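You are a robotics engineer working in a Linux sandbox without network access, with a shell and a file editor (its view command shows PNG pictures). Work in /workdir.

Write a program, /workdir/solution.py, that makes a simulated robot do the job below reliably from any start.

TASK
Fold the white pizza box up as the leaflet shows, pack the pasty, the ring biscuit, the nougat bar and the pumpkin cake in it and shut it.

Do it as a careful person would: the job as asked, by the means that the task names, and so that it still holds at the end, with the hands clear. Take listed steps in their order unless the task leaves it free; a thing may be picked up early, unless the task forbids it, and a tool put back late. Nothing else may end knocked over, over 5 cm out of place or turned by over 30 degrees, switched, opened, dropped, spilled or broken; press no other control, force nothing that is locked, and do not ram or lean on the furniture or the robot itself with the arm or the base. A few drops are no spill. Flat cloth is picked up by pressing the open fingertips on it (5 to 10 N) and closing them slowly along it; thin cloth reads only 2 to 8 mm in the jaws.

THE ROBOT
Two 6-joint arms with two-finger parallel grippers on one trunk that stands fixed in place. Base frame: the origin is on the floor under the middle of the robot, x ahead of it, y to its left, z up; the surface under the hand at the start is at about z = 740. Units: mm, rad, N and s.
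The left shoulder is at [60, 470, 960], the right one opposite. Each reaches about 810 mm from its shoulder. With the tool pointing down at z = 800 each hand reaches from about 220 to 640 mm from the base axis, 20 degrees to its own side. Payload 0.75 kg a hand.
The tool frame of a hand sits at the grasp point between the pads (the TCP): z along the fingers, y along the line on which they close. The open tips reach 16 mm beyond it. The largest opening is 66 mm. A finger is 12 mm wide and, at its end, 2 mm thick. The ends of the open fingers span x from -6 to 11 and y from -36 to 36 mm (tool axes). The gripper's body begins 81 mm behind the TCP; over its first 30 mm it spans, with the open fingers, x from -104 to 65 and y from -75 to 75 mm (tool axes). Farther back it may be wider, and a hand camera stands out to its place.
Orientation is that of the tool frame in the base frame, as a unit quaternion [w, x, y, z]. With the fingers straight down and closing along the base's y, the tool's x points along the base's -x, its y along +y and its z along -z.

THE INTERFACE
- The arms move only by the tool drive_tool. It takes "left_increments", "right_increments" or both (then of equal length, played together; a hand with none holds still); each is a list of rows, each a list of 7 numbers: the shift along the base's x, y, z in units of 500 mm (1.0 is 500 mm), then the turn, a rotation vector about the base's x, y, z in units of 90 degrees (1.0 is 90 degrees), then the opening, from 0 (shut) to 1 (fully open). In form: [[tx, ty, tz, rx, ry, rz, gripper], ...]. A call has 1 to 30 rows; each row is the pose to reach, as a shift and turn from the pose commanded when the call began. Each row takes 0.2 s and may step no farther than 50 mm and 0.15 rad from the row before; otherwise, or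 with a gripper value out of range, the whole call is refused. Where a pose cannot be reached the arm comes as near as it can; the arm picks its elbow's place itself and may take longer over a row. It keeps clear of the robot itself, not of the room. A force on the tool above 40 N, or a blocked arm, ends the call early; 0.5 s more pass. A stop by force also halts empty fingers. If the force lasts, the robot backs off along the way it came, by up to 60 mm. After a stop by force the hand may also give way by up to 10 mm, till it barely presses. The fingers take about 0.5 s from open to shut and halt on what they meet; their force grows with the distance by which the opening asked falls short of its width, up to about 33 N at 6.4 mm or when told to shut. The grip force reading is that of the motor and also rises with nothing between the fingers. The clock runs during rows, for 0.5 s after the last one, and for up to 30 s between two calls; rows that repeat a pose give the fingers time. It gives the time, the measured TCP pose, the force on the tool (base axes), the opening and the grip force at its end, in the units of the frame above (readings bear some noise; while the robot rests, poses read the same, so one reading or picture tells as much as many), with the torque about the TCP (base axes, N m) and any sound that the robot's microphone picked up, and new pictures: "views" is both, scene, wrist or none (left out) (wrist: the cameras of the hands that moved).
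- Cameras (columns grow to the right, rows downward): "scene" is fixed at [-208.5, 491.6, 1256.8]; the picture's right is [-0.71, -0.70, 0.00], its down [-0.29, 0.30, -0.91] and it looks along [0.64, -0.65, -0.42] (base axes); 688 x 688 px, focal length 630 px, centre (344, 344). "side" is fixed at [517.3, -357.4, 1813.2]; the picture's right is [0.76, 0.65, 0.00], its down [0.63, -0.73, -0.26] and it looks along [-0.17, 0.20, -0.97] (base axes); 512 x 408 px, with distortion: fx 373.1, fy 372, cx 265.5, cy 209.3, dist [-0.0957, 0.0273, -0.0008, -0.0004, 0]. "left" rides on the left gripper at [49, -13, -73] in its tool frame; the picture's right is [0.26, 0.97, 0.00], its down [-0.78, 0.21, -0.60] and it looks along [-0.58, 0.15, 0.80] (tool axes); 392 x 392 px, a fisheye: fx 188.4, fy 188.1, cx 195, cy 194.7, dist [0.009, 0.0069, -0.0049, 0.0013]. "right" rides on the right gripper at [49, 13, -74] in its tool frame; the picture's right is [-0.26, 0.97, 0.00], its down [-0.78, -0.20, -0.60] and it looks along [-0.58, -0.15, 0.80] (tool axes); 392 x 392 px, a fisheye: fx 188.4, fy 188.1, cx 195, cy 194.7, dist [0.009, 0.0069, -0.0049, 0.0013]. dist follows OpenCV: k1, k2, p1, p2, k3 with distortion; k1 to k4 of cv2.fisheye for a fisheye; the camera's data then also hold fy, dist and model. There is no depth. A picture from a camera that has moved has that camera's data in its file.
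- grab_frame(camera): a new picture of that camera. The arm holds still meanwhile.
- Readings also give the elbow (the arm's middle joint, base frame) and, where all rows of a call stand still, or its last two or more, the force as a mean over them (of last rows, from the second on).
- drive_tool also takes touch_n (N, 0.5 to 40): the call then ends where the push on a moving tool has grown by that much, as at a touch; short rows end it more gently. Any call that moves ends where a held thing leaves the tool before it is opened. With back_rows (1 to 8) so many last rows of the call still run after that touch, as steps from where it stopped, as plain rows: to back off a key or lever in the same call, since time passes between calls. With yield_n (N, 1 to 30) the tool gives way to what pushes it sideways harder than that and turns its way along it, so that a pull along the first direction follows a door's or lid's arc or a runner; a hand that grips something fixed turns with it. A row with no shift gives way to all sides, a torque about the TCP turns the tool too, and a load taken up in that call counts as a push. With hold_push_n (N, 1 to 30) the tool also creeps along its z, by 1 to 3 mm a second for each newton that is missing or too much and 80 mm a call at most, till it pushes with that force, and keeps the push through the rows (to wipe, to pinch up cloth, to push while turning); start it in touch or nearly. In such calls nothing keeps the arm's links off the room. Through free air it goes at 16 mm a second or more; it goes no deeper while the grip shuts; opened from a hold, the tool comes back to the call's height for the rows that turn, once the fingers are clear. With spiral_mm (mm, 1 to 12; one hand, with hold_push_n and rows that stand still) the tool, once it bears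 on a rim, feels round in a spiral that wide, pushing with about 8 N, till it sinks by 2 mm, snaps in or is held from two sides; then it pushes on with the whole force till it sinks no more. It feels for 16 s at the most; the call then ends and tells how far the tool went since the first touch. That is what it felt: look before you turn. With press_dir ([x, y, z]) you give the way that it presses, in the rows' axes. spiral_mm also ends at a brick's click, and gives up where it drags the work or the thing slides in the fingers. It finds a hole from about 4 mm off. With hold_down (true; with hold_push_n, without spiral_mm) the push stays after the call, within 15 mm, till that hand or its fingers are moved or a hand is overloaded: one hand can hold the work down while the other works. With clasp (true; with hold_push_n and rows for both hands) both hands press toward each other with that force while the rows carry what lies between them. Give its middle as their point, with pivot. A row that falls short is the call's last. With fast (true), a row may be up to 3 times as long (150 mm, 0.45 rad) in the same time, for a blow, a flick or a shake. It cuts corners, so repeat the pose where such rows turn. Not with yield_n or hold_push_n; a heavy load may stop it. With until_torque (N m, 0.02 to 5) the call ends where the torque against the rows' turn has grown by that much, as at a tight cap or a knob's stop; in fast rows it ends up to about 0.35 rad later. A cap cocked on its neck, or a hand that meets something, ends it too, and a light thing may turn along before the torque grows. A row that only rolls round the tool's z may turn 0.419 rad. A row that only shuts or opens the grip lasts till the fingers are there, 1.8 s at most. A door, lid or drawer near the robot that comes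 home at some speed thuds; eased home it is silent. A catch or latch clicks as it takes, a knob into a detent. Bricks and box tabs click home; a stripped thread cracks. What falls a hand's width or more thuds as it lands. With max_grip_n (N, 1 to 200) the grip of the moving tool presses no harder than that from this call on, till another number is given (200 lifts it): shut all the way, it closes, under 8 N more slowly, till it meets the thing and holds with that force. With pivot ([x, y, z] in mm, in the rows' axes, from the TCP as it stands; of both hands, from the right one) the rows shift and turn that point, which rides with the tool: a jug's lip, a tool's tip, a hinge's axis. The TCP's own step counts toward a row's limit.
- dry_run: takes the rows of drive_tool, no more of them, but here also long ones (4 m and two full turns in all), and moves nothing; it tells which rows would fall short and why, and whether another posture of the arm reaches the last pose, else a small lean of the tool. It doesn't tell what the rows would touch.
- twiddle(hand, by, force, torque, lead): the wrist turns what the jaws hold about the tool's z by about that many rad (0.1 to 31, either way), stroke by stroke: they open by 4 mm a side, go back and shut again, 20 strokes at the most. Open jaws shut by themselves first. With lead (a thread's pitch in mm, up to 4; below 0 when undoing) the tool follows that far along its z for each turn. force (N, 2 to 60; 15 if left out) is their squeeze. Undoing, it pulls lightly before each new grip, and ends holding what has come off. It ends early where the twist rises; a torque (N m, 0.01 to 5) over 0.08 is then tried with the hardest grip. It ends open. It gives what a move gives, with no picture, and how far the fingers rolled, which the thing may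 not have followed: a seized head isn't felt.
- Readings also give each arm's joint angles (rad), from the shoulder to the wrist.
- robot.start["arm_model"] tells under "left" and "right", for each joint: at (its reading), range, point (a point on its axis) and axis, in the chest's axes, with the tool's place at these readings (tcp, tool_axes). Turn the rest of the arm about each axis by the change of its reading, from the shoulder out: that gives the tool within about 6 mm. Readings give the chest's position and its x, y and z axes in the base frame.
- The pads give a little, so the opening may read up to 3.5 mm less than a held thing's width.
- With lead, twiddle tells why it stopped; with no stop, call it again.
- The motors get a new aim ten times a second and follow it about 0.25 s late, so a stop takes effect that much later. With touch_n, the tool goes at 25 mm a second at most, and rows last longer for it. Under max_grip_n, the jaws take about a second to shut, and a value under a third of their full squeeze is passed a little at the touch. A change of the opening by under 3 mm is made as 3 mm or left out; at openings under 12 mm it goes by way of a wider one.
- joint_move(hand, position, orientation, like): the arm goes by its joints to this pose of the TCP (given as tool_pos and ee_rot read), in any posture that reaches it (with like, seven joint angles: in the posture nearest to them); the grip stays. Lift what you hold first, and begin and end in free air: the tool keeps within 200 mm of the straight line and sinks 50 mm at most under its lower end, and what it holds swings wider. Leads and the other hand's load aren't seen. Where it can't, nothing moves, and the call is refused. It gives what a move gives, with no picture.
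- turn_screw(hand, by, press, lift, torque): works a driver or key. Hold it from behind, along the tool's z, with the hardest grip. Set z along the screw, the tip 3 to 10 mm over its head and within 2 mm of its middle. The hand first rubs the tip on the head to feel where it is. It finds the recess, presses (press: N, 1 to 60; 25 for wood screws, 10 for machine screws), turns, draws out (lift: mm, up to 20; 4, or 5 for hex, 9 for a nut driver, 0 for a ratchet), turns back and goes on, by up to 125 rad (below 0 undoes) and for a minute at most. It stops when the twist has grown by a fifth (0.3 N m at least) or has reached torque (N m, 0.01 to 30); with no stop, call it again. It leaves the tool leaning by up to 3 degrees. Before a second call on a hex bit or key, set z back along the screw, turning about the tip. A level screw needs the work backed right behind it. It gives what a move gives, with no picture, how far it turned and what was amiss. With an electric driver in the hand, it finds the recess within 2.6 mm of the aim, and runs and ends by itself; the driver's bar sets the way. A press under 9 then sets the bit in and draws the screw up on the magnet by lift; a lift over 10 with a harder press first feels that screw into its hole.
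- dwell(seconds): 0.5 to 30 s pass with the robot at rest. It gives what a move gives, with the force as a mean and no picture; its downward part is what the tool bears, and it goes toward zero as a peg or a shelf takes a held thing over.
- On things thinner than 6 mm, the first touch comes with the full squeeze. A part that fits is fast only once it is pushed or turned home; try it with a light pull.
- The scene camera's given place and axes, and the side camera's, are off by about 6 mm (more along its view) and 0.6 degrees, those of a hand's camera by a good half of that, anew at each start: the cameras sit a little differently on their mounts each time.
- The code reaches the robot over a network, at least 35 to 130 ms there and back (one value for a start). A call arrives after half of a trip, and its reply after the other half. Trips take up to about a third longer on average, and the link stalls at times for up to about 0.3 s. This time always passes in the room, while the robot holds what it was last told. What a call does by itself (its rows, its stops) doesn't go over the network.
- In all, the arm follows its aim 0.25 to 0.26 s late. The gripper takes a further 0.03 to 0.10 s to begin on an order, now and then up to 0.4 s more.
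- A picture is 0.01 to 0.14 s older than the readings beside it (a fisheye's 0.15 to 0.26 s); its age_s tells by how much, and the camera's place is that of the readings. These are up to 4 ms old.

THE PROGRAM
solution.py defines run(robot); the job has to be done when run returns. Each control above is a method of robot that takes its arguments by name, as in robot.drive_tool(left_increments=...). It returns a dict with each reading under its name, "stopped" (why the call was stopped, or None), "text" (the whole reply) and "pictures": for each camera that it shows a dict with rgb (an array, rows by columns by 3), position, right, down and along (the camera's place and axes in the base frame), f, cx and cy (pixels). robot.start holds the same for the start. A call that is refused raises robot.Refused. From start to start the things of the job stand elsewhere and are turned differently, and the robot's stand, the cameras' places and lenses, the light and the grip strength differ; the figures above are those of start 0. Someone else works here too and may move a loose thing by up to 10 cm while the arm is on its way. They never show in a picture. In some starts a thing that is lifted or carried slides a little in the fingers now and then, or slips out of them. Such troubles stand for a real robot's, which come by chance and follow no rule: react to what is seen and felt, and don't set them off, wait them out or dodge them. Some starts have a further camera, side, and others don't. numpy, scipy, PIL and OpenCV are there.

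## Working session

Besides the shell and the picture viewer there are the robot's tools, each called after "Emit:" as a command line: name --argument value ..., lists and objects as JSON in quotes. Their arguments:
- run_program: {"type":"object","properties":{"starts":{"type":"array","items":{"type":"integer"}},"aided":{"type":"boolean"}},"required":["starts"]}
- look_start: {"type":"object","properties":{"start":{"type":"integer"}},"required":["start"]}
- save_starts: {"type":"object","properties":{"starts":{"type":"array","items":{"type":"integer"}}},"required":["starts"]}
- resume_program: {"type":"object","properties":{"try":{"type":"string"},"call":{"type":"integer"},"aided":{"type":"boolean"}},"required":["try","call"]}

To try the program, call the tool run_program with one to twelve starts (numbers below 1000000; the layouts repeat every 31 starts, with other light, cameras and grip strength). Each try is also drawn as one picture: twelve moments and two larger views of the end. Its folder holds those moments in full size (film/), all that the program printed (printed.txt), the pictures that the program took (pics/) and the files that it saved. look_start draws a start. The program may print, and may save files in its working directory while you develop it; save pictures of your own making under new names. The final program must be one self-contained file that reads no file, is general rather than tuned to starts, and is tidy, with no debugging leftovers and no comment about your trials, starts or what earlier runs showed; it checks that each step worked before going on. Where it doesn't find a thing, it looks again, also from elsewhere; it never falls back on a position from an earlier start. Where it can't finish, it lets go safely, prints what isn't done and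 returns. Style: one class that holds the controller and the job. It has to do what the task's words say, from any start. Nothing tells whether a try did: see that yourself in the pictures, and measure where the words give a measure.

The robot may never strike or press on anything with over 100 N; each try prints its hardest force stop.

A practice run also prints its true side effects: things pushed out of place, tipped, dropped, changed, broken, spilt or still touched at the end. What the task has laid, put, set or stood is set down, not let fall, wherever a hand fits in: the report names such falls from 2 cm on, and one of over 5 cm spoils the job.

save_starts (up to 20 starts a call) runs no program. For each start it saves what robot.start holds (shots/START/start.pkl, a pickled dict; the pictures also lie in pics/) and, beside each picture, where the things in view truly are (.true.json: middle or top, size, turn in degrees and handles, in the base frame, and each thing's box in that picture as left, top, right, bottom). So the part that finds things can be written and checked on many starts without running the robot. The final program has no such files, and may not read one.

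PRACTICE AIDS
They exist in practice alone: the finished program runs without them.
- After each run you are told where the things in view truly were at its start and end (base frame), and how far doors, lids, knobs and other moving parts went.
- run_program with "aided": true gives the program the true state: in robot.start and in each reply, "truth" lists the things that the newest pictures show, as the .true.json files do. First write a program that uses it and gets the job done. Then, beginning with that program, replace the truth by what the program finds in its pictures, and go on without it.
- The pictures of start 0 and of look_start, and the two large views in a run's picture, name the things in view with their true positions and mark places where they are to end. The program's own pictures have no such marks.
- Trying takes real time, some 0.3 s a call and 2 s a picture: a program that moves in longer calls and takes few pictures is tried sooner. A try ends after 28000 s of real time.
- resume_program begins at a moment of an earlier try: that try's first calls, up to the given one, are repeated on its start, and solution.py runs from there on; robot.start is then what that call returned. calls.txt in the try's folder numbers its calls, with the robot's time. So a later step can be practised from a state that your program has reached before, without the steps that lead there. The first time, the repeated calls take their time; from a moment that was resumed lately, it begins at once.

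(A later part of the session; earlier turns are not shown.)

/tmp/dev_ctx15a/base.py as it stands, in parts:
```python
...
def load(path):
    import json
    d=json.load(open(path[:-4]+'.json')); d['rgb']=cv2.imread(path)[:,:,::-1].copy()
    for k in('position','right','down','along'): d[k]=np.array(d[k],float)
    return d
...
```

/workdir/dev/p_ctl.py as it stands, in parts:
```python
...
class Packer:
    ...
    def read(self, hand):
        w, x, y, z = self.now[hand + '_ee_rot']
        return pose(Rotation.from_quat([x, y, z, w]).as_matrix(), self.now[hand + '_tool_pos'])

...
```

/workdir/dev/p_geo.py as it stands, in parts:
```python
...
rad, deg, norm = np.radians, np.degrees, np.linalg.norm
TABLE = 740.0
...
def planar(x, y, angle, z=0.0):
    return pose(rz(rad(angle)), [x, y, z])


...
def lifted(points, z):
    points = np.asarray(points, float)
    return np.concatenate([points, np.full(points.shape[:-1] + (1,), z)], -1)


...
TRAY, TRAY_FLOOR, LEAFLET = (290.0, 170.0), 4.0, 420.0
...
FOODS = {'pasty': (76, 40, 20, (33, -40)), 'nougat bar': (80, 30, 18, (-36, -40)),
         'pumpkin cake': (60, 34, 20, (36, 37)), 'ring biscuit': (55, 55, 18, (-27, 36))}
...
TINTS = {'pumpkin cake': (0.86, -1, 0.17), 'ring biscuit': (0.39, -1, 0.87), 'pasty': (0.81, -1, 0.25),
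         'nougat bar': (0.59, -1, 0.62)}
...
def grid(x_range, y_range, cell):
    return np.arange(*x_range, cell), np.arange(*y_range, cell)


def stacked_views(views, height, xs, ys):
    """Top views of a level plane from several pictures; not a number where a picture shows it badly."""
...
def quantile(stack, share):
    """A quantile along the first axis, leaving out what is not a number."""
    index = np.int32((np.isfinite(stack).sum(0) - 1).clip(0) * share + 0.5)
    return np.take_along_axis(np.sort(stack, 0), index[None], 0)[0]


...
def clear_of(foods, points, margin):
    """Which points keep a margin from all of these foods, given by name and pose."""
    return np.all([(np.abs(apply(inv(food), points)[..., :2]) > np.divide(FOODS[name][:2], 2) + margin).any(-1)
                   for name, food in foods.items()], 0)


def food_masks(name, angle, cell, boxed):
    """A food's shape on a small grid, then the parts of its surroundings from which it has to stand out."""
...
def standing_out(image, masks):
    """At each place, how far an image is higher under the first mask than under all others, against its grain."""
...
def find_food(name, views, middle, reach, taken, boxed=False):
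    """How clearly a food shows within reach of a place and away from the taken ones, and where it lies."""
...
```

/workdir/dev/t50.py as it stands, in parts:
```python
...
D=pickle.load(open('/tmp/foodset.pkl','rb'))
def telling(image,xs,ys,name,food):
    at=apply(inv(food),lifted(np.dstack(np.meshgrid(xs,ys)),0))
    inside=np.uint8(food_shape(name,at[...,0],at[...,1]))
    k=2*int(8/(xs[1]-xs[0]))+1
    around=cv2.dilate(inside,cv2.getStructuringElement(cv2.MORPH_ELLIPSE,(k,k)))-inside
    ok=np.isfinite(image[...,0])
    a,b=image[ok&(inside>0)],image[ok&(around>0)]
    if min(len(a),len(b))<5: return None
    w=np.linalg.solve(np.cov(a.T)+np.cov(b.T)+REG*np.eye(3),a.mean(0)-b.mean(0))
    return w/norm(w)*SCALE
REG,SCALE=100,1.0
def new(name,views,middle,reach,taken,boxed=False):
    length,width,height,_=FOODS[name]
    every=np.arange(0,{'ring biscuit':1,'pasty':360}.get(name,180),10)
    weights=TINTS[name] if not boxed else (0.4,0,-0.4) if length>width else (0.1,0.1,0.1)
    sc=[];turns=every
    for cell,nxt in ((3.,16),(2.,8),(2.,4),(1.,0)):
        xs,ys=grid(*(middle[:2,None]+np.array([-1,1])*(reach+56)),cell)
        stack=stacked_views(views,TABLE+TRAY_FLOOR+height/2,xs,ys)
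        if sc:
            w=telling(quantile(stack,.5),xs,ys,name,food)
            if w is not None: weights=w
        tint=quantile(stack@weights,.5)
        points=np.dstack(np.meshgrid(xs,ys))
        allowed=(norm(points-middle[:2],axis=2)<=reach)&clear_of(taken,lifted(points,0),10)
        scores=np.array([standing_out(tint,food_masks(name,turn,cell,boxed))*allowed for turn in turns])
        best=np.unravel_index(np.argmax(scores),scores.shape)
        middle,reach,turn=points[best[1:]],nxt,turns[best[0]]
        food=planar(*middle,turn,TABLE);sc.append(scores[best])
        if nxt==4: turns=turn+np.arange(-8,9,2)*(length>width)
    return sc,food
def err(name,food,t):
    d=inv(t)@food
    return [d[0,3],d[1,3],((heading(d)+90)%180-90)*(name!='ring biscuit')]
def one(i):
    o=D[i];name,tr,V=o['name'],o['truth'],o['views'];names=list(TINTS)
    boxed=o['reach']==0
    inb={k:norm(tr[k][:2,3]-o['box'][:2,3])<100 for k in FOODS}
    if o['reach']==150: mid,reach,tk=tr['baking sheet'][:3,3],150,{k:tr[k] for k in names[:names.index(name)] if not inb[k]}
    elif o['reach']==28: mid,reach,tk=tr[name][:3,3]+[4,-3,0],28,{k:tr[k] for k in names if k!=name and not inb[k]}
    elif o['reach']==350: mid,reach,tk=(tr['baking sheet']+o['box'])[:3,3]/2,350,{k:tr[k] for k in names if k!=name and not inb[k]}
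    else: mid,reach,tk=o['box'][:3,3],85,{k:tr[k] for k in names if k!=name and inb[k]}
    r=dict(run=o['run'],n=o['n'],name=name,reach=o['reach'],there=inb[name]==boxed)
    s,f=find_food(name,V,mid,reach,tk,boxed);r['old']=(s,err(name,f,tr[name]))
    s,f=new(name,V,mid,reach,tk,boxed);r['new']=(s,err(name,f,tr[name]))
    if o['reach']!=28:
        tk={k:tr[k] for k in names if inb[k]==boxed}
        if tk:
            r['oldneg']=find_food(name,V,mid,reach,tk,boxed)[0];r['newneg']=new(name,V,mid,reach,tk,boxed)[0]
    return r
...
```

```bash
cd /workdir/dev; cat > t52.py <<'EOF'
from t50 import *
W={'own':None,'R':(.6,0,0),'own+.15R':.15,'own+.3R':.3,'R-B':(.6,0,-.2),'R-.6G':(1,-.6,0),'R-.8G+.2B':(1,-.8,.2)}
def one(i):
    o=D[i];name,tr,V=o['name'],o['truth'],o['views']
    length,width,height,_=FOODS[name];every=np.arange(0,{'ring biscuit':1,'pasty':360}.get(name,180),10)
    middle=tr[name][:3,3]+[4,-3,0];reach=16;cell=2.
    xs,ys=grid(*(middle[:2,None]+np.array([-1,1])*(reach+56)),cell)
    stack=stacked_views(V,TABLE+TRAY_FLOOR+height/2,xs,ys);points=np.dstack(np.meshgrid(xs,ys));allowed=norm(points-middle[:2],axis=2)<=reach
    M=[food_masks(name,turn,cell,False) for turn in every];out={}
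    for k,w in W.items():
        w=TINTS[name] if w is None else np.add(TINTS[name],[w,0,0]) if np.isscalar(w) else w
        tint=quantile(stack@w,.5);scores=np.array([standing_out(tint,m)*allowed for m in M])
        best=np.unravel_index(np.argmax(scores),scores.shape)
        out[k]=[scores[best],*err(name,planar(*points[best[1:]],every[best[0]],TABLE),tr[name])]
    return out
if __name__=='__main__':
    from multiprocessing import Pool
    for name in('pasty','nougat bar','pumpkin cake'):
      for reach in(150,28):
        I=[i for i,o in enumerate(D) if o['name']==name and o['reach']==reach and i not in(302,434) and norm(o['truth'][name][:2,3]-o['box'][:2,3])>100]
        R=Pool(2).map(one,I)
        for k in list(W)+['best','best2']:
            A=np.array([max(r.values()) if k=='best' else max(r['own'],r['R']) if k=='best2' else r[k] for r in R]);d=np.hypot(A[:,1],A[:,2])
            print(name[:4],reach,f'{k:10}',len(A),'score',np.percentile(A[:,0],[0,10,50]),'d',np.percentile(d,[50,90,100]),'a',np.percentile(abs(A[:,3]),[50,90,100]))
EOF
time python t52.py
```

```text
past 150 own        49 score [0.8 0.9 1.6] d [ 2.2 10.9 13.6] a [ 4.4 39.2 56.4]
past 150 R          49 score [1.3 1.8 2.1] d [ 3.6  7.6 11.2] a [ 4.4 12.2 15.5]
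past 150 own+.15R   49 score [1.  1.2 1.9] d [2.2 6.1 8.1] a [ 4.4 16.4 26.4]
past 150 own+.3R    49 score [1.1 1.4 2.1] d [3.  6.1 9. ] a [ 4.  13.1 16.4]
past 150 R-B        49 score [1.  1.5 1.9] d [3.  5.4 9. ] a [ 3.6  8.  12.2]
past 150 R-.6G      49 score [1.1 1.3 2. ] d [2.2 5.5 9. ] a [ 3.8  9.2 16.4]
past 150 R-.8G+.2B  49 score [1.2 1.5 2. ] d [3.  5.4 9. ] a [ 3.6  8.9 16.4]
past 150 best       49 score [1.4 1.9 2.1] d [3.  7.1 9.8] a [ 3.8 10.5 15.5]
past 150 best2      49 score [1.3 1.8 2.1] d [ 3.6  7.6 11.2] a [ 4.4 12.2 15.5]
past 28 own        40 score [0.9 1.1 1.7] d [ 2.6  8.5 12.5] a [ 3.5 46.4 60.8]
past 28 R          40 score [1.2 1.4 1.9] d [ 3.6  9.  11.2] a [ 2.5  6.1 10. ]
past 28 own+.15R   40 score [1.  1.3 2. ] d [ 3.3  7.1 10.8] a [ 2.5 16.5 60.8]
past 28 own+.3R    40 score [1.1 1.4 2.1] d [3.6 7.4 8.1] a [ 2.5  8.3 50.8]
past 28 R-B        40 score [1.1 1.2 2. ] d [3.6 7.  9. ] a [2.4 5.5 6.4]
past 28 R-.6G      40 score [1.1 1.3 2.1] d [ 3.6  7.  10.8] a [ 2.8  7.6 60.8]
past 28 R-.8G+.2B  40 score [1.1 1.4 2.1] d [3.6 7.4 9. ] a [ 2.5  6.5 50.8]
past 28 best       40 score [1.4 1.5 2.2] d [3.6 7.  8.1] a [ 2.5  5.5 50.8]
past 28 best2      40 score [1.2 1.4 1.9] d [3. 7. 9.] a [2.4 4.5 6.1]
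noug 150 own        40 score [1.1 1.3 1.6] d [1.  3.6 9.4] a [2.2 4.4 5.2]
noug 150 R          40 score [1.1 1.5 2. ] d [1.  3.6 6.1] a [2.2 4.4 5.2]
noug 150 own+.15R   40 score [1.5 1.5 2. ] d [1.  3.6 6.1] a [2.2 4.4 5.2]
noug 150 own+.3R    40 score [1.5 1.6 2.1] d [1.  3.6 6.1] a [2.2 4.4 5.2]
noug 150 R-B        40 score [0.6 1.2 1.8] d [ 1.   3.6 17.5] a [ 2.2  4.5 35.9]
noug 150 R-.6G      40 score [0.6 1.3 1.9] d [ 1.   3.6 17.5] a [ 2.2  4.5 35.9]
noug 150 R-.8G+.2B  40 score [0.9 1.4 1.9] d [1.  3.6 6.1] a [2.2 4.4 5.2]
noug 150 best       40 score [1.5 1.7 2.1] d [1.  3.6 6.1] a [2.2 4.4 5.2]
noug 150 best2      40 score [1.4 1.6 2. ] d [1.  3.6 6.1] a [2.2 4.4 5.2]
noug 28 own        32 score [0.8 1.  1.5] d [1.  4.7 9.2] a [3.  4.5 5.2]
noug 28 R          32 score [0.5 0.8 1.9] d [2.2 4.1 6.7] a [3.  4.5 5.2]
noug 28 own+.15R   32 score [0.8 1.  1.8] d [1.  4.8 9.2] a [3.  4.5 5.2]
noug 28 own+.3R    32 score [0.8 1.  1.9] d [1.  4.1 9. ] a [3.  4.5 5.2]
noug 28 R-B        32 score [0.4 0.6 1.8] d [ 2.2  6.1 17.5] a [ 3.   5.2 35.9]
noug 28 R-.6G      32 score [0.5 0.6 1.8] d [ 2.2  7.9 17.5] a [ 3.   6.1 35.9]
noug 28 R-.8G+.2B  32 score [0.5 0.7 1.9] d [ 2.2  4.9 13.5] a [ 3.   5.  23.8]
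noug 28 best       32 score [0.8 1.  1.9] d [1.  4.9 9.2] a [3.  4.5 5.2]
noug 28 best2      32 score [0.8 1.  1.9] d [1.6 4.9 9.2] a [3.  4.5 5.2]
pump 150 own        59 score [1.2 1.5 2.2] d [2.2 5.4 7.3] a [2.4 4.7 6.1]
pump 150 R          59 score [1.1 1.4 1.9] d [3.6 5.4 8.1] a [2.4 5.1 7.1]
pump 150 own+.15R   59 score [1.2 1.5 2.3] d [2.2 5.4 7.3] a [2.4 4.4 5.8]
pump 150 own+.3R    59 score [1.2 1.6 2.4] d [3.  5.5 7.3] a [2.4 4.4 5.8]
pump 150 R-B        59 score [1.  1.4 2. ] d [3.  5.4 7.3] a [2.4 5.1 6. ]
pump 150 R-.6G      59 score [1.2 1.5 2.3] d [3.  5.4 7.3] a [2.4 5.  6. ]
pump 150 R-.8G+.2B  59 score [1.2 1.5 2.2] d [3.  6.1 8.1] a [2.4 5.  9. ]
pump 150 best       59 score [1.2 1.6 2.4] d [3.  5.4 7.3] a [2.4 4.4 5.8]
pump 150 best2      59 score [1.2 1.5 2.2] d [2.2 5.6 8.1] a [2.4 5.  7.1]
pump 28 own        28 score [2.  2.1 2.4] d [2.2 3.6 3.6] a [2.6 5.1 5.8]
pump 28 R          28 score [1.4 1.7 2. ] d [1.6 2.5 3.6] a [2.6 5.1 5.8]
pump 28 own+.15R   28 score [2.  2.2 2.5] d [2.2 3.6 3.6] a [2.6 5.1 5.8]
pump 28 own+.3R    28 score [2.  2.2 2.4] d [2.2 3.6 3.6] a [2.6 5.1 5.8]
pump 28 R-B        28 score [1.4 1.9 2.2] d [2.2 3.  3.6] a [2.6 5.1 5.8]
pump 28 R-.6G      28 score [1.9 2.1 2.4] d [2.2 3.6 3.6] a [2.6 5.1 5.8]
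pump 28 R-.8G+.2B  28 score [2.  2.1 2.4] d [2.2 3.  3.6] a [2.6 5.1 5.8]
pump 28 best       28 score [2.  2.2 2.5] d [2.2 3.6 3.6] a [2.6 5.1 5.8]
pump 28 best2      28 score [2.  2.1 2.4] d [2.2 3.6 3.6] a [2.6 5.1 5.8]
real	1m54.336s
user	3m30.926s
sys	0m0.448s
```

```bash
cd /workdir/dev; python - <<'EOF'
s=open('t50.py').read()
a=s.index('def telling');b=s.index('def err')
s=s[:a]+'''def new(name,views,middle,reach,taken,boxed=False):
    length,width,height,_=FOODS[name]
    turns=np.arange(0,{'ring biscuit':1,'pasty':360}.get(name,180),10)
    tints=[TINTS[name],(.6,0,0)] if not boxed else [(0.4,0,-0.4),(0,0,-.4)] if length>width else [(0.1,0.1,0.1)]
    sc=[]
    for cell,nxt in ((3.,16),(2.,4),(1.,0)):
        xs,ys=grid(*(middle[:2,None]+np.array([-1,1])*(reach+56)),cell)
        stack=stacked_views(views,TABLE+TRAY_FLOOR+height/2,xs,ys)
        images=[quantile(stack@w,.5) for w in (tints if sc else tints[:1])]
        points=np.dstack(np.meshgrid(xs,ys))
        allowed=(norm(points-middle[:2],axis=2)<=reach)&clear_of(taken,lifted(points,0),10)&(points[...,0]>250)
        scores=np.array([np.max([standing_out(im,food_masks(name,turn,cell,boxed)) for im in images],0)*allowed for turn in turns])
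        best=np.unravel_index(np.argmax(scores),scores.shape)
        middle,reach,turn=points[best[1:]],nxt,turns[best[0]]
        food=planar(*middle,turn,TABLE);sc.append(scores[best])
        if nxt==4: turns=turn+np.arange(-8,9,2)*(length>width)
    return sc,food
'''+s[b:]
s=s.replace("s,f=find_food(name,V,mid,reach,tk,boxed);r['old']=(s,err(name,f,tr[name]))","r['old']=OLD[i]['old']").replace("r['oldneg']=find_food(name,V,mid,reach,tk,boxed)[0]","r['oldneg']=OLD[i]['oldneg']")
s=s.replace("def err","OLD=pickle.load(open('/tmp/R0.pkl','rb'))\ndef err")
open('t53.py','w').write(s)
EOF
cp /tmp/R.pkl /tmp/R0.pkl; time python t53.py; python t51.py | grep new;  python - <<'EOF'
import pickle,numpy as np
np.set_printoptions(precision=1,suppress=True,linewidth=200)
R=pickle.load(open('/tmp/R.pkl','rb'))
for i,r in enumerate(R):
    e=np.array(r['new'][1]);o=np.array(r['old'][1])
    if r['there'] and (np.hypot(*e[:2])>9 or abs(e[2])>12 or r['new'][0][-1]<1.3): print(i,r['run'],r['n'],r['name'][:4],r['reach'],round(r['old'][0],1),o,np.array(r['new'][0]),e,np.array(r.get('newneg',0)))
EOF
```

```text
150 pump new 59 score [1.3 1.6 2.3] neg [0.7 1.  1.2] d [3.  5.9 8.5] a [0.8 3.  3.1] bad 0
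150 ring new 36 score [2.3 2.4 3.4] neg [0.4 0.5 0.8] d [1.3 2.3 3.2] a [0. 0. 0.] bad 0
150 past new 49 score [1.4 1.8 2.1] neg [0.7 1.2 1.3] d [4.  7.5 9.3] a [ 3.   8.5 11.6] bad 2
150 noug new 40 score [1.5 1.8 2.5] neg [0.8 1.3 1.4] d [1.4 2.8 7.2] a [0.7 1.5 2.2] bad 0
28 pump new 28 score [2.2 2.3 2.6] neg [0. 0. 0.] d [1.2 3.2 3.6] a [0.7 1.2 1.2] bad 0
28 ring new 29 score [1.9 2.  2.7] neg [0. 0. 0.] d [1.  2.2 4.2] a [0. 0. 0.] bad 0
28 past new 42 score [0.  1.4 2. ] neg [0. 0. 0.] d [  3.2   9.  304.8] a [ 1.5  4.1 71.6] bad 5
28 noug new 32 score [0.8 1.2 2.2] neg [0. 0. 0.] d [ 1.7  5.  10. ] a [0.5 1.4 2.2] bad 1
0 pump new 28 score [2.4 2.8 3.3] neg [0.4 0.9 1.3] d [1.3 2.3 2.9] a [0.6 1.1 1.2] bad 0
0 ring new 29 score [2.3 2.5 2.9] neg [1.  1.4 1.8] d [1.3 2.3 2.8] a [0. 0. 0.] bad 0
0 past new 28 score [1.5 2.2 2.7] neg [0.4 0.7 0.9] d [2.2 2.8 4.1] a [0.8 1.9 4. ] bad 0
0 noug new 30 score [0.8 1.1 1.7] neg [0.4 0.5 0.8] d [ 1.2  2.  32.8] a [0.5 1.3 3.6] bad 2
350 pump new 6 score [1.4 1.5 1.6] neg [0.8 0.9 1. ] d [6.2 6.8 6.9] a [1. 3. 3.] bad 0
350 past new 6 score [0.9 1.  1.4] neg [0.9 1.1 1.1] d [145.1 307.8 316.5] a [12.2 21.1 27.6] bad 3
13 097_start310 887 noug 0 1.2 [0.8 1.6 0. ] [1.1 1.2 1.2] [0.8 1.6 0. ] [0.3 0.3 0.3]
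134 098_start357 861 noug 0 1.1 [ 2.6 -0.6 -0. ] [1.  1.  1.1] [ 2.6 -0.6 -0. ] [0.3 0.3 0.3]
156 098_start357 1168 pump 150 1.2 [ 6.  -3.7 -1. ] [1.1 1.3 1.3] [-6.8 -0.4 -3. ] [0.3 0.5 0.6]
193 098_start361 979 past 28 1.5 [-3.7  1.7  1.2] [1.3 1.5 1.6] [-9.8  1.9  3.2] 0
197 098_start361 1012 noug 28 0.8 [-8.  -0.5  0.2] [0.7 0.8 0.8] [-8.  -0.5  0.2] 0
199 098_start361 1021 noug 28 0.9 [-6.1 -0.6  0.2] [0.7 0.8 0.9] [-6.1 -0.6  0.2] 0
201 098_start361 1030 noug 28 1.1 [-10.   -0.3   0.2] [0.8 1.  1.1] [-10.   -0.3   0.2] 0
202 098_start361 1032 noug 28 1.1 [-4.1 -0.7  0.2] [0.9 1.  1.1] [-4.1 -0.7  0.2] 0
203 098_start361 1044 noug 0 1.1 [-10.1  -1.    1.2] [1.  1.  1.1] [-10.1  -1.    1.2] [0.3 0.4 0.4]
240 099_start345 802 past 150 1.1 [-5.8  4.  17.9] [1.  1.3 1.4] [ 9.2  1.  -8.1] [1. 1. 1.]
282 099_start361 794 past 28 1.2 [  7.3  -4.5 -48.8] [1.1 1.4 1.4] [-8.7  2.7  1.2] 0
283 099_start361 796 past 28 1.2 [ 2.  -0.4  1.2] [1.1 1.2 1.3] [-9.   0.7  1.2] 0
302 099_start366 853 past 28 1.9 [ 5.4 33.8  4.2] [1.5 2.1 2.3] [ 6.4 33.9  4.2] 0
334 099_start379 833 noug 0 1.3 [0.6 1.3 0.9] [1.  1.1 1.3] [0.6 1.3 0.9] [0.3 0.3 0.5]
381 099_start400 850 noug 0 1.2 [-0.3 -0.2  0.5] [1.  1.1 1.2] [-0.3 -0.2  0.5] [0.4 0.4 0.4]
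421 104_start1020 881 noug 0 0.8 [32.8  0.4  0.4] [0.8 0.8 0.8] [32.8  0.4  0.4] [0.8 0.8 0.8]
422 104_start1020 886 noug 0 1.0 [-0.6  0.9 -3.6] [0.9 0.9 1. ] [-0.6  0.9 -3.6] [0.5 0.7 0.7]
429 104_start1020 940 past 350 1.0 [-110.3 -296.7  -27.6] [1. 1. 1.] [-110.3 -296.7  -27.6] [1. 1. 1.]
432 104_start1020 977 past 150 0.8 [-9.2  3.6 56.4] [0.8 1.7 2. ] [  9.1   0.4 -11.6] [0.5 1.2 1.2]
433 104_start1020 986 past 350 1.1 [-162.9 -250.9   14.4] [1.  1.1 1.1] [-162.9 -250.9   14.4] [1.  1.1 1.1]
434 104_start1020 990 past 28 0.0 [195.2 -60.5 -71.6] [0. 0. 0.] [290.4 -92.6 -71.6] 0
443 104_start1020 1080 past 350 1.3 [ 373.6 -255.9    7.4] [0.9 0.9 0.9] [-154.4 -239.1  -14.6] [0.9 0.9 0.9]
real	4m6.126s
user	7m37.046s
sys	0m0.553s
```

```bash
cd /workdir/dev; cat > t54.py <<'EOF'
from t50 import *
W=[(.4,0,-.4),(0,0,-.4),(-.2,-.2,-.2),(.8,0,-.8),(0,.8,-.8),(1,-.5,-.5),(1,-1,0),(1.5,-1.5,0),(.6,0,-.8)]
def one(i):
    o=D[i];name,tr,V=o['name'],o['truth'],o['views']
    length,width,height,_=FOODS[name];every=np.arange(0,{'ring biscuit':1,'pasty':360}.get(name,180),10)
    middle=o['box'][:3,3];reach=85;cell=3.
    tk={k:tr[k] for k in FOODS if k!=name and norm(tr[k][:2,3]-middle[:2])<100}
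    xs,ys=grid(*(middle[:2,None]+np.array([-1,1])*(reach+56)),cell)
    stack=stacked_views(V,TABLE+TRAY_FLOOR+height/2,xs,ys);points=np.dstack(np.meshgrid(xs,ys));allowed=(norm(points-middle[:2],axis=2)<=reach)&clear_of(tk,lifted(points,0),10)
    M=[food_masks(name,turn,cell,True) for turn in every];out=[]
    for w in W:
        tint=quantile(stack@w,.5);scores=np.array([standing_out(tint,m)*allowed for m in M])
        best=np.unravel_index(np.argmax(scores),scores.shape)
        out.append([scores[best],*err(name,planar(*points[best[1:]],every[best[0]],TABLE),tr[name]),(scores*clear_of({name:tr[name]},lifted(points,0),10)).max()])
    return out,telling(quantile(stack,.5),xs,ys,name,tr[name])
if __name__=='__main__':
    from multiprocessing import Pool
    name='nougat bar'
    I=[i for i,o in enumerate(D) if o['name']==name and o['reach']==0 and norm(o['truth'][name][:2,3]-o['box'][:2,3])<100]
    R=Pool(2).map(one,I);print(np.array([r[1] for r in R]).T)
    for j,k in enumerate(W):
        A=np.array([r[0][j] for r in R]);d=np.hypot(A[:,1],A[:,2])
        print(k,len(A),'score',np.percentile(A[:,0],[0,10,50]),'d',np.percentile(d,[50,90,100]),'a',np.percentile(abs(A[:,3]),[50,90,100]),'neg',np.percentile(A[:,4],[50,90,100]),A[-2:,0])
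EOF
time python t54.py; python - <<'EOF'
import pickle,numpy as np
np.set_printoptions(precision=2,suppress=True,linewidth=200)
R=pickle.load(open('/tmp/R.pkl','rb'))
f=lambda s:(s[0]+s[-1])/2
for reach in(150,28):
  for name in ('pumpkin cake','ring biscuit','pasty','nougat bar'):
    X=[r for r in R if r['reach']==reach and r['name']==name and r['there'] and r['new'][0][0]>0]
    print(reach,name,np.sort([f(r['new'][0]) for r in X])[:6],np.sort([f(r['newneg']) for r in X if 'newneg' in r])[-8:])
EOF
```

```text
[[ 0.8  0.7  0.8  0.6  0.7  0.7  0.4  0.7  0.6  0.4  0.6  0.7  0.7  0.6  0.7  0.7  0.7  0.6  0.7  0.4  0.5  0.4  0.7  0.8  0.7  0.7  0.8  0.8  0.2  0.5]
 [ 0.1  0.2  0.2  0.3  0.1  0.2  0.5  0.2  0.3  0.6  0.2  0.2  0.3  0.3  0.3  0.1  0.3  0.3  0.1  0.5  0.6  0.5  0.3  0.2  0.2  0.2  0.1  0.2  0.8  0.6]
 [-0.6 -0.6 -0.6 -0.7 -0.7 -0.7 -0.7 -0.7 -0.8 -0.7 -0.7 -0.7 -0.6 -0.7 -0.7 -0.7 -0.6 -0.7 -0.7 -0.8 -0.7 -0.7 -0.6 -0.6 -0.7 -0.7 -0.6 -0.6 -0.5 -0.6]]
(0.4, 0, -0.4) 30 score [0.8 1.  1.3] d [ 1.8  3.5 33.8] a [0.6 5.2 5.7] neg [0.3 0.4 0.8] [0.8 0.9]
(0, 0, -0.4) 30 score [0.4 0.5 0.5] d [ 70.2 130.5 138.3] a [12.6 84.  90. ] neg [0.5 0.7 0.8] [0.7 0.5]
(-0.2, -0.2, -0.2) 30 score [0.5 0.5 0.6] d [ 68.5 120.2 138.3] a [ 5.4 84.  90. ] neg [0.6 0.8 0.9] [0.6 0.6]
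(0.8, 0, -0.8) 30 score [1.  1.2 1.6] d [ 1.8  3.5 98.9] a [ 0.8  5.2 29.6] neg [0.4 0.6 1. ] [1. 1.]
(0, 0.8, -0.8) 30 score [0.9 1.1 1.5] d [ 1.8  3.5 11.1] a [0.6 5.2 5.7] neg [0.3 0.4 0.6] [0.9 1.2]
(1, -0.5, -0.5) 30 score [0.9 1.1 1.6] d [ 1.8  6.7 98.9] a [ 0.8  5.2 29.6] neg [0.4 0.6 1.1] [1.1 0.9]
(1, -1, 0) 30 score [0.7 0.8 1.3] d [ 1.8  6.7 98.9] a [ 1.1  5.2 29.6] neg [0.4 0.5 1. ] [1.  0.8]
(1.5, -1.5, 0) 30 score [0.7 0.9 1.4] d [  1.8   6.7 102.9] a [ 1.1  5.2 29.6] neg [0.4 0.7 1.2] [1.2 0.9]
(0.6, 0, -0.8) 30 score [0.8 1.  1.2] d [ 1.8 22.4 98.9] a [ 0.8  5.2 29.6] neg [0.4 0.6 1.1] [1.1 0.8]
150 pumpkin cake [1.2  1.3  1.3  1.34 1.37 1.42] [0.79 0.81 0.82 0.9  0.9  0.93 0.97 0.98]
150 ring biscuit [1.98 2.19 2.2  2.24 2.39 2.4 ] [0.38 0.38 0.4  0.44 0.45 0.49 0.52 0.74]
150 pasty [1.19 1.31 1.35 1.36 1.37 1.37] [0.89 0.9  0.9  0.91 0.92 0.95 0.99 1.08]
150 nougat bar [1.22 1.27 1.34 1.4  1.45 1.56] [0.82 0.94 1.01 1.04 1.06 1.07 1.18 1.21]
28 pumpkin cake [1.74 2.01 2.02 2.05 2.06 2.07] []
28 ring biscuit [1.82 1.83 1.85 1.86 1.96 1.96] []
28 pasty [1.14 1.17 1.24 1.25 1.31 1.31] []
28 nougat bar [0.76 0.8  0.97 0.99 1.44 1.46] []
real	0m15.510s
user	0m28.245s
sys	0m0.219s
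```

```bash
cd /workdir/dev; sed -i 's/^W=.*/W=[(.4,0,-.4),(.5,.4,-.7),(.4,.5,-.7),(.7,.2,-.7),(.4,.4,-.7)]/' t54.py; python t54.py | tail -5; sed -i "s/name='nougat bar'/name='pasty'/" t54.py; python t54.py | tail -5;  sed -i "s/name='pasty'/name='pumpkin cake'/" t54.py; python t54.py | tail -5; cat fake.py; sed -n 255,412p p_geo.py
```

```text
(0.4, 0, -0.4) 30 score [0.8 1.  1.3] d [ 1.8  3.5 33.8] a [0.6 5.2 5.7] neg [0.3 0.4 0.8] [0.8 0.9]
(0.5, 0.4, -0.7) 30 score [1.  1.3 1.8] d [1.8 2.8 4.2] a [0.6 5.2 5.7] neg [0.5 0.6 0.7] [1.  1.7]
(0.4, 0.5, -0.7) 30 score [1.  1.3 1.8] d [1.7 2.7 4.2] a [0.6 5.2 5.7] neg [0.5 0.6 0.7] [1.  1.7]
(0.7, 0.2, -0.7) 30 score [0.9 1.3 1.8] d [1.8 2.8 9.7] a [0.6 5.2 5.7] neg [0.5 0.7 0.8] [0.9 1.6]
(0.4, 0.4, -0.7) 30 score [0.9 1.2 1.7] d [1.8 3.1 9.7] a [0.6 5.2 5.7] neg [0.4 0.5 0.8] [0.9 1.4]
(0.4, 0, -0.4) 28 score [1.3 1.8 2.2] d [2.5 3.8 4.4] a [2.6 5.3 8. ] neg [0.2 0.3 0.4] [2.2 2.2]
(0.5, 0.4, -0.7) 28 score [1.4 2.  2.4] d [2.5 3.7 6.7] a [ 2.6  5.3 14. ] neg [0.3 0.6 0.6] [2.3 2.4]
(0.4, 0.5, -0.7) 28 score [1.3 1.9 2.3] d [2.5 3.7 6.7] a [ 2.6  5.3 14. ] neg [0.3 0.6 0.6] [2.2 2.4]
(0.7, 0.2, -0.7) 28 score [1.4 2.  2.5] d [2.5 3.6 4.4] a [2.6 5.  8. ] neg [0.3 0.6 0.6] [2.3 2.5]
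(0.4, 0.4, -0.7) 28 score [1.3 1.9 2.4] d [2.5 3.7 6.7] a [ 2.6  5.3 14. ] neg [0.3 0.4 0.6] [2.3 2.5]
(0.4, 0, -0.4) 28 score [2.  2.2 2.4] d [1.5 2.7 4.2] a [1.  5.2 5.7] neg [0.2 0.3 0.9] [2.  2.4]
(0.5, 0.4, -0.7) 28 score [2.  2.2 2.5] d [1.5 2.7 4.2] a [1.  5.2 5.7] neg [0.3 0.7 1. ] [2.  2.9]
(0.4, 0.5, -0.7) 28 score [1.9 2.1 2.4] d [1.5 2.7 4.2] a [1.  5.2 5.7] neg [0.3 0.8 0.9] [1.9 2.9]
(0.7, 0.2, -0.7) 28 score [2.2 2.3 2.6] d [1.5 2.7 4.2] a [1.  5.2 5.7] neg [0.3 0.7 1.1] [2.2 3. ]
(0.4, 0.4, -0.7) 28 score [2.1 2.3 2.6] d [1.5 2.7 4.2] a [1.  5.2 5.7] neg [0.3 0.5 0.9] [2.1 2.8]
"""crude stand-in for the robot: exact kinematics, painted pictures"""
import os,sys,pickle,time,traceback
os.environ['OMP_NUM_THREADS']=os.environ['OPENBLAS_NUM_THREADS']='1'
from packer import *
cv2.setNumThreads(1);np.set_printoptions(precision=1,suppress=True,linewidth=200)
M=pickle.load(open('/workdir/dev/maps.pkl','rb'));S0=pickle.load(open('/workdir/shots/0/start.pkl','rb'))
COL={'pasty':(240,150,70),'nougat bar':(240,205,165),'pumpkin cake':(230,110,50),'ring biscuit':(245,230,205)}
class Fake:
    class Refused(Exception): pass
    def __init__(s,k,slip):
        s.start=S0;s.box,s.edge,s.leaflet,s.tray=M[k];s.A={};s.slip=slip;s.held=None;s.rng=np.random.default_rng(k)
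        tr=pickle.load(open('/workdir/dev/foods.pkl','rb'))[k];s.foods={n:planar(*tr[n]['centre'][:2],tr[n]['yaw'],744) for n in FOODS}
        t=tr['baking sheet'];s.tray=planar(*t['centre'][:2],t['yaw']+90,TABLE);s.tray0=s.tray
        p=Packer(s);s.mount=p.mount;s.cmd=dict(p.command);s.q={h:p.joints(h) for h in SIGN};s.g={h:66. for h in SIGN};s.calls=0
    def reply(s):
        r={'stopped':None,'text':'','t':0};s.calls+=1
        for h in SIGN:
            T=forward(h,s.q[h]);x,y,z,w=Rotation.from_matrix(T[:3,:3]).as_quat()
            r.update({h+'_tool_pos':T[:3,3],h+'_ee_rot':[w,x,y,z],h+'_finger_gap':s.g[h],h+'_joint angles':np.insert(s.q[h],2,0)})
        return r
    def put(s,h,T):
        s.cmd[h]=T;q=inverse(h,T)
        if q is not None: s.q[h]=q+SAG*levers(h,q)
    def joint_move(s,hand,position,orientation,like):
        w,x,y,z=orientation;s.put(hand,pose(Rotation.from_quat([x,y,z,w]).as_matrix(),position));return s.reply()
    def dwell(s,seconds): return s.reply()
    def drive_tool(s,**k):
        for h in SIGN:
            T0=s.cmd[h]
            for r in k.get(h+'_increments',[]):
                r=np.array(r);s.put(h,pose(rexp(r[3:6]*np.pi/2)@T0[:3,:3],T0[:3,3]+r[:3]*500));g=r[6]*66;T=forward(h,s.q[h])
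                if h=='left':
                    if not s.held and g==0 and s.g[h]>25:
                        for n,F in s.foods.items():
                            if norm(F[:3,3]-T[:3,3])<24: s.held=n,inv(T)@F
                    if s.held:
                        n=s.held[0];F=s.foods[n]=T@s.held[1]
                        free=np.abs(np.abs(apply(inv(s.box),F[:3,3])[:2]).max()-92)>42 and all(norm(F[:2,3]-G[:2,3])>65 for m,G in s.foods.items() if m!=n)
                        if g>FOODS[n][1] or (T[2,3]>800 and free and s.rng.random()<s.slip):
                            if g==0: s.out.append('SLIP')
                            s.foods[n]=planar(*F[:2,3],heading(F)+(g==0)*s.rng.normal(0,20),743);s.held=None
                        else: g=FOODS[n][1]
                s.g[h]=g
        return s.reply()
    def grab_frame(s,camera):
        p=dict(S0['pictures'][camera]);C=inv(forward(camera,s.q[camera])@s.mount[camera]) if camera in SIGN else inv(camera_pose(p))
        im=np.zeros(p['rgb'].shape,np.uint8)+np.uint8([205,150,85])
        def poly(P,c):
            X=apply(C,P)
            if (X[:,2]>0).all(): cv2.fillPoly(im,[np.int32(project(p,X)*8)],c,cv2.LINE_AA,3)
        poly(apply(s.tray,dense(rectangle(*TRAY)+[0,0,7])),(130,110,65))
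        for d,P,n in sorted([(inv(C@s.box@P)[2,3]<1 and n in('wall top','inner wall') and s.A.get('inner wall',0)<80,P,n) for n,P in panel_poses(s.A).items()],key=lambda f:f[0]): poly(apply(s.box@P,FACES[n]),(170,145,110) if d else (250,250,240))
        for n,F in s.foods.items():
            g=np.array(list(product(range(-40,41),repeat=2)));g=g[food_shape(n,*g.T)]
            poly(apply(F,lifted(cv2.convexHull(np.int32(g))[:,0],11)),COL[n])
            if n[0]=='r': poly(apply(F,lifted(9*np.c_[np.cos(np.arange(7)),np.sin(np.arange(7))],11)),(110,95,60))
        p['rgb']=im;return dict(s.reply(),pictures={camera:p})
class P(Packer):
    truth={'baking sheet':{'centre':[0,0],'yaw':0}};n=0
    def say(s,*a):
        if a[0]=='again': s.robot.out.append(f'[{a[2]}]')
        elif a[0].startswith('poor'): s.robot.out.append(a[0])
    def tell(s,*a): pass
    food=located=checked=tell
    def spotted(s,n,sc,F,reach):
        if sc>CLEARLY and norm((F-s.robot.foods[n])[:2,3])>10: s.robot.out.append(f'FALSE:{n[:4]},{reach},{sc:.1f},{apply(inv(s.box),F[:3,3])[:2]},{apply(inv(s.box),s.robot.foods[n][:3,3])[:2]}')
    def expect(s,n,a,d):
        super().expect(n,a,d);A=s.robot.A;w=sys._getframe(1).f_code.co_name
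        if w=='stroke': A[n]=A.get(n,0)+20
        elif w=='sweep': A[n]=a+(6 if a>60 else 0)*(a<78 or a>88)
        elif w in('lock_front','raise_back','shut') or a in(87,38): A[n]=a
    def calibrate(s):
        for h in SIGN: s.synchronise(h)
        s.box=s.robot.box;s.park('left');return []
    def look_round(s,v):
        r=s.robot;s.edge=r.edge;s.leaflet=planar(999,0,0,TABLE) if r.leaflet is None else r.leaflet;s.seek_tray([]);s.park('left')
    def click(s,c): s.heard='click';super().click(c)
    def gape(s): return super().gape()-12
    def slide(s,way,wall,turn):
        b=s.box;super().slide(way,wall,turn);r=s.robot;G=s.box@inv(b);r.box=G@r.box;r.out.append(f'>{s.box[0,3]:.0f},{s.box[1,3]:.0f},{heading(s.box):.0f}')
        r.foods={n:(G@F if n in s.packed else F) for n,F in r.foods.items()}
    def slide_tray(s,t):
        b=s.tray;super().slide_tray(t);r=s.robot;G=t@inv(b)@b@planar(0,0,8)@inv(b);r.out.append(f'T{apart(t,b)[0]:.0f}')
        r.foods={n:(G@F if np.abs(apply(inv(r.tray),F[:3,3])[:2]/[145,85]).max()<1 and n not in s.packed else F) for n,F in r.foods.items()};r.tray=G@r.tray
    def attempt(s,f):
        s.robot.out.append(getattr(getattr(f,'func',f),'__name__')[:2]);super().attempt(f)
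def one(a):
    k,slip=a;r=Fake(k,slip);r.out=[];p=P(r);t=time.time()
    import io,contextlib;b=io.StringIO()
    try:
        with contextlib.redirect_stdout(b): p.run()
    except Exception: b.write(traceback.format_exc()[-700:])
    ins=sum(np.abs(apply(inv(r.box),F[:3,3])[:2]).max()<75 for F in r.foods.values())
    o=r.out;o=[x for i,x in enumerate(o) if len(x)>2 or (i+1<len(o) and len(o[i+1])>2)]
    return f"{k} in{ins} tray{apart(r.tray,r.tray0)[0]:.0f} {' '.join(o)} {b.getvalue().strip().replace('The box is folded, packed and shut.','OK')} {time.time()-t:.0f}s"
if __name__=='__main__':
    from multiprocessing import Pool
    for s in Pool(2).imap(one,[(int(k),float(sys.argv[1])) for k in sys.argv[2:]]): print(s,flush=True)


def crease(name):
    """The frame of a panel's crease in the flat blank: x runs out along the panel, z up."""
    _, point, axis, _ = PANELS[name]
    return planar(*point, deg(np.arctan2(axis[0], -axis[1])))


def springback(peak):
    """The angle at which a crease rests after it was bent so far."""
    return max(0.595 * (peak - 14.5), 0.0)


def pushing_gap(length, inside, angle, lean):
    """The opening at which the outer finger holds a panel at an angle, the inner one being so far inside its crease."""
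    x, z = rz(-rad(lean))[:2, :2] @ [inside + length * np.cos(rad(angle)), length * np.sin(rad(angle))]
    return max(x - z * np.tan(rad(6)), (inside * np.sin(rad(angle)) + CARD / 2) / np.sin(rad(angle - lean)))


def along_outline(outline, step):
    """Points along a polygon, with its direction at each."""
    corners = np.array(outline, float)
    points, directions = [], []
    for a, b in zip(corners, np.roll(corners, -1, 0)):
        n = max(int(norm(b - a) / step), 1)
        points += [a + (b - a) * (i + 0.5) / n for i in range(n)]
        directions += [unit(b - a)] * n
    return np.array(points), np.array(directions)


def dense(outline):
    corners = np.array(outline, float)
    return np.vstack([np.linspace(a, b, 8, endpoint=False) for a, b in zip(corners, np.roll(corners, -1, 0))])


RIMS = [along_outline(panel[3], 5.0) for panel in PANELS.values()]
RIM_PANEL = np.concatenate([[i] * len(points) for i, (points, _) in enumerate(RIMS)])
RIM_POINT, RIM_DIRECTION = (np.vstack(part) for part in zip(*RIMS))
FACES = {name: lifted(dense(panel[3]), CARD / 2) for name, panel in PANELS.items()}


# ---------------------------------------------------------------- hand poses at the box

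# Swing and opening with which the hand folds an ear in, and with which it bends it on toward its side wall.
EAR_SWING = ((-5, 66), (-20, 48), (-12, 24), (30, 14), (70, 22), (74, 45), (72, 64))
EAR_PRESS = ((0, 30), (30, 22), (70, 24), (72, 45), (68, 62))


def astride(x, y, z, lean, opening, turn, tilt=0.0):
    """Tool pose in a crease's frame with the inner fingertip at x, y, z and the other one outward of it.

    lean tips the hand inward, tilt along the crease; turn (1 or -1) picks the way round.
    """
    R = rx(-rad(tilt)) @ ry(-rad(lean)) @ rz(rad(90 * turn)) @ DOWN
    return pose(R, np.array([x, y, z]) - R @ (TIP + [0, turn * opening / 2, 0]))


def abreast(x, y, z, lean, turn=1):
    """Tool pose in a crease's frame with both fingertips along the crease, about x, y, z; lean tips it outward."""
    R = ry(rad(lean)) @ rz(rad(90 - 90 * turn)) @ DOWN
    return pose(R, np.array([x, y, z]) - R @ TIP)


def straddling(name, inside, turn, lean, opening, z=0, slant=0):
    """One fingertip on the card so far inside a crease, the other one outward of it."""
    return crease(name) @ astride(slant * max(z - 6, 0) - inside, 0, CARD + z, lean, opening, turn)


def folding(name, length):
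    """For each way round, poses that the hand goes through in folding a panel up."""
    return {turn: [straddling(name, 62 - length, turn, lean, 58) for lean in (-2, 14, 22, 30, 38, 48)]
            + [straddling(name, min(length - 2, 45), turn, lean, 29) for lean in (20, 29, 38)] for turn in (1, -1)}


def at_ear(name, turn, swing, opening, z=0, out=0):
    """One fingertip on the flat wall beside an ear, the other one swung round it toward the base."""
    right, back = 1 - 2 * ('right' in name), 1 - 2 * ('back' in name)
    frame = planar(right * (37.3 + out + 0.25 * max(z - 6, 0)), back * 132.8, 90 - right * (90 + back * swing))
    return frame @ astride(0, 0, CARD + z, 3.5, opening, turn)


def caging(inside, lean, opening, z=0):
    """The right hand astride the front wall, toward its far end."""
    return crease('front wall') @ astride(-inside, -45, CARD + z, lean, opening, -1)


def hooking(x, z, opening):
    """The left hand astride the front wall, toward its near end, leaning away from the right one."""
    return crease('front wall') @ astride(x, 50, z, -30, opening, 1, 15)


def steadying(inside, lean, opening, z=0):
    """The right hand astride the inner wall, between its tabs."""
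    return crease('wall top') @ astride(-inside, -22, CARD + z, lean, opening, -1)


def scooping(x, z):
    """The left hand leaning outward beside the right one, its lower fingertip so far beyond the wall top's crease."""
    return crease('wall top') @ astride(x, 72, z, -38, -OPEN, -1, 18)


def pinching(name, turn, z=0):
    """The fingers on both faces of a standing wall."""
    if name == 'front wall':
        return crease(name) @ astride(-3, 0, 26 + z, 0, 0, turn)
    return crease(name) @ astride(0.1 * (26 + z), 0, 26 + z, -6, 0, turn)


def holding_side(z=0):
    """The left hand on the near side wall, leaning toward the front."""
    return crease('front wall') @ abreast(-62 + 0.6 * z, HALF_WIDTH, 28 + z, 38)


def holding_wing(angle, z=0):
    """The right hand on the near wing, close to the lid's crease, with the back wall raised by an angle."""
    T = crease('back wall') @ abreast(0, 0, 0, -np.interp(angle, [0, 10, 20, 45, 85], [0, 3, 8, 25, 46]))
    T[:3, 3] = apply(panel_poses({'back wall': angle})['lid'], [-87.1, -192, 26]) - z * T[:3, 2]
    return T


def behind_lid(turn, x, z, lean=-45):
    """The right hand behind the box, its upper fingertip leading."""
    return crease('back wall') @ astride(x, 0, z, lean, OPEN, turn)


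def before_wall(x, z, lean=45):
    """The left hand in front of the box, its fingertips side by side."""
    return crease('front wall') @ abreast(x, 0, z, lean)


def on_flap(gape, bend, off=3):
    """The left fingertips on the outside of the flap, with the lid still open by so many degrees."""
    flap = panel_poses({'back wall': 90, 'lid': 90 - gape, 'lid flap': bend})['lid flap'] @ crease('lid flap')
    x, _, z = apply(inv(crease('front wall')) @ flap, [min(3.3 * gape - 5, 34), 0, -off])
    return before_wall(x, z)


def holding_food(lean):
    """Tool pose in a food's frame (x along it, the origin under its middle), the fingers on its long sides."""
    R = ry(rad(lean)) @ DOWN
    return pose(R, [0, 0, 10.5] - R @ (TIP - [0, 0, 7]))


def off_walls(T, opening):
    """Whether the hand, at a pose in the box's frame, keeps all inside or all outside the walls."""
    points = apply(T, hand_points(opening))
    out = np.abs(points[points[:, 2] < WALL + 3, :2]).max(1)
    return out.max() < 88 or out.min() > 101


def laying(name, lean, place, level=CARD):
    """The poses in which the hand, so leaning, can lay a food at a place in the box without touching the walls."""
    poses = [planar(*place, angle, level) @ holding_food(lean) for angle in (90, -90)]
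    return [T for T in poses if off_walls(T, FOODS[name][1] + 4)]


def packing():
    """For each way of leaning, the poses in which the left hand lays all the foods."""
```

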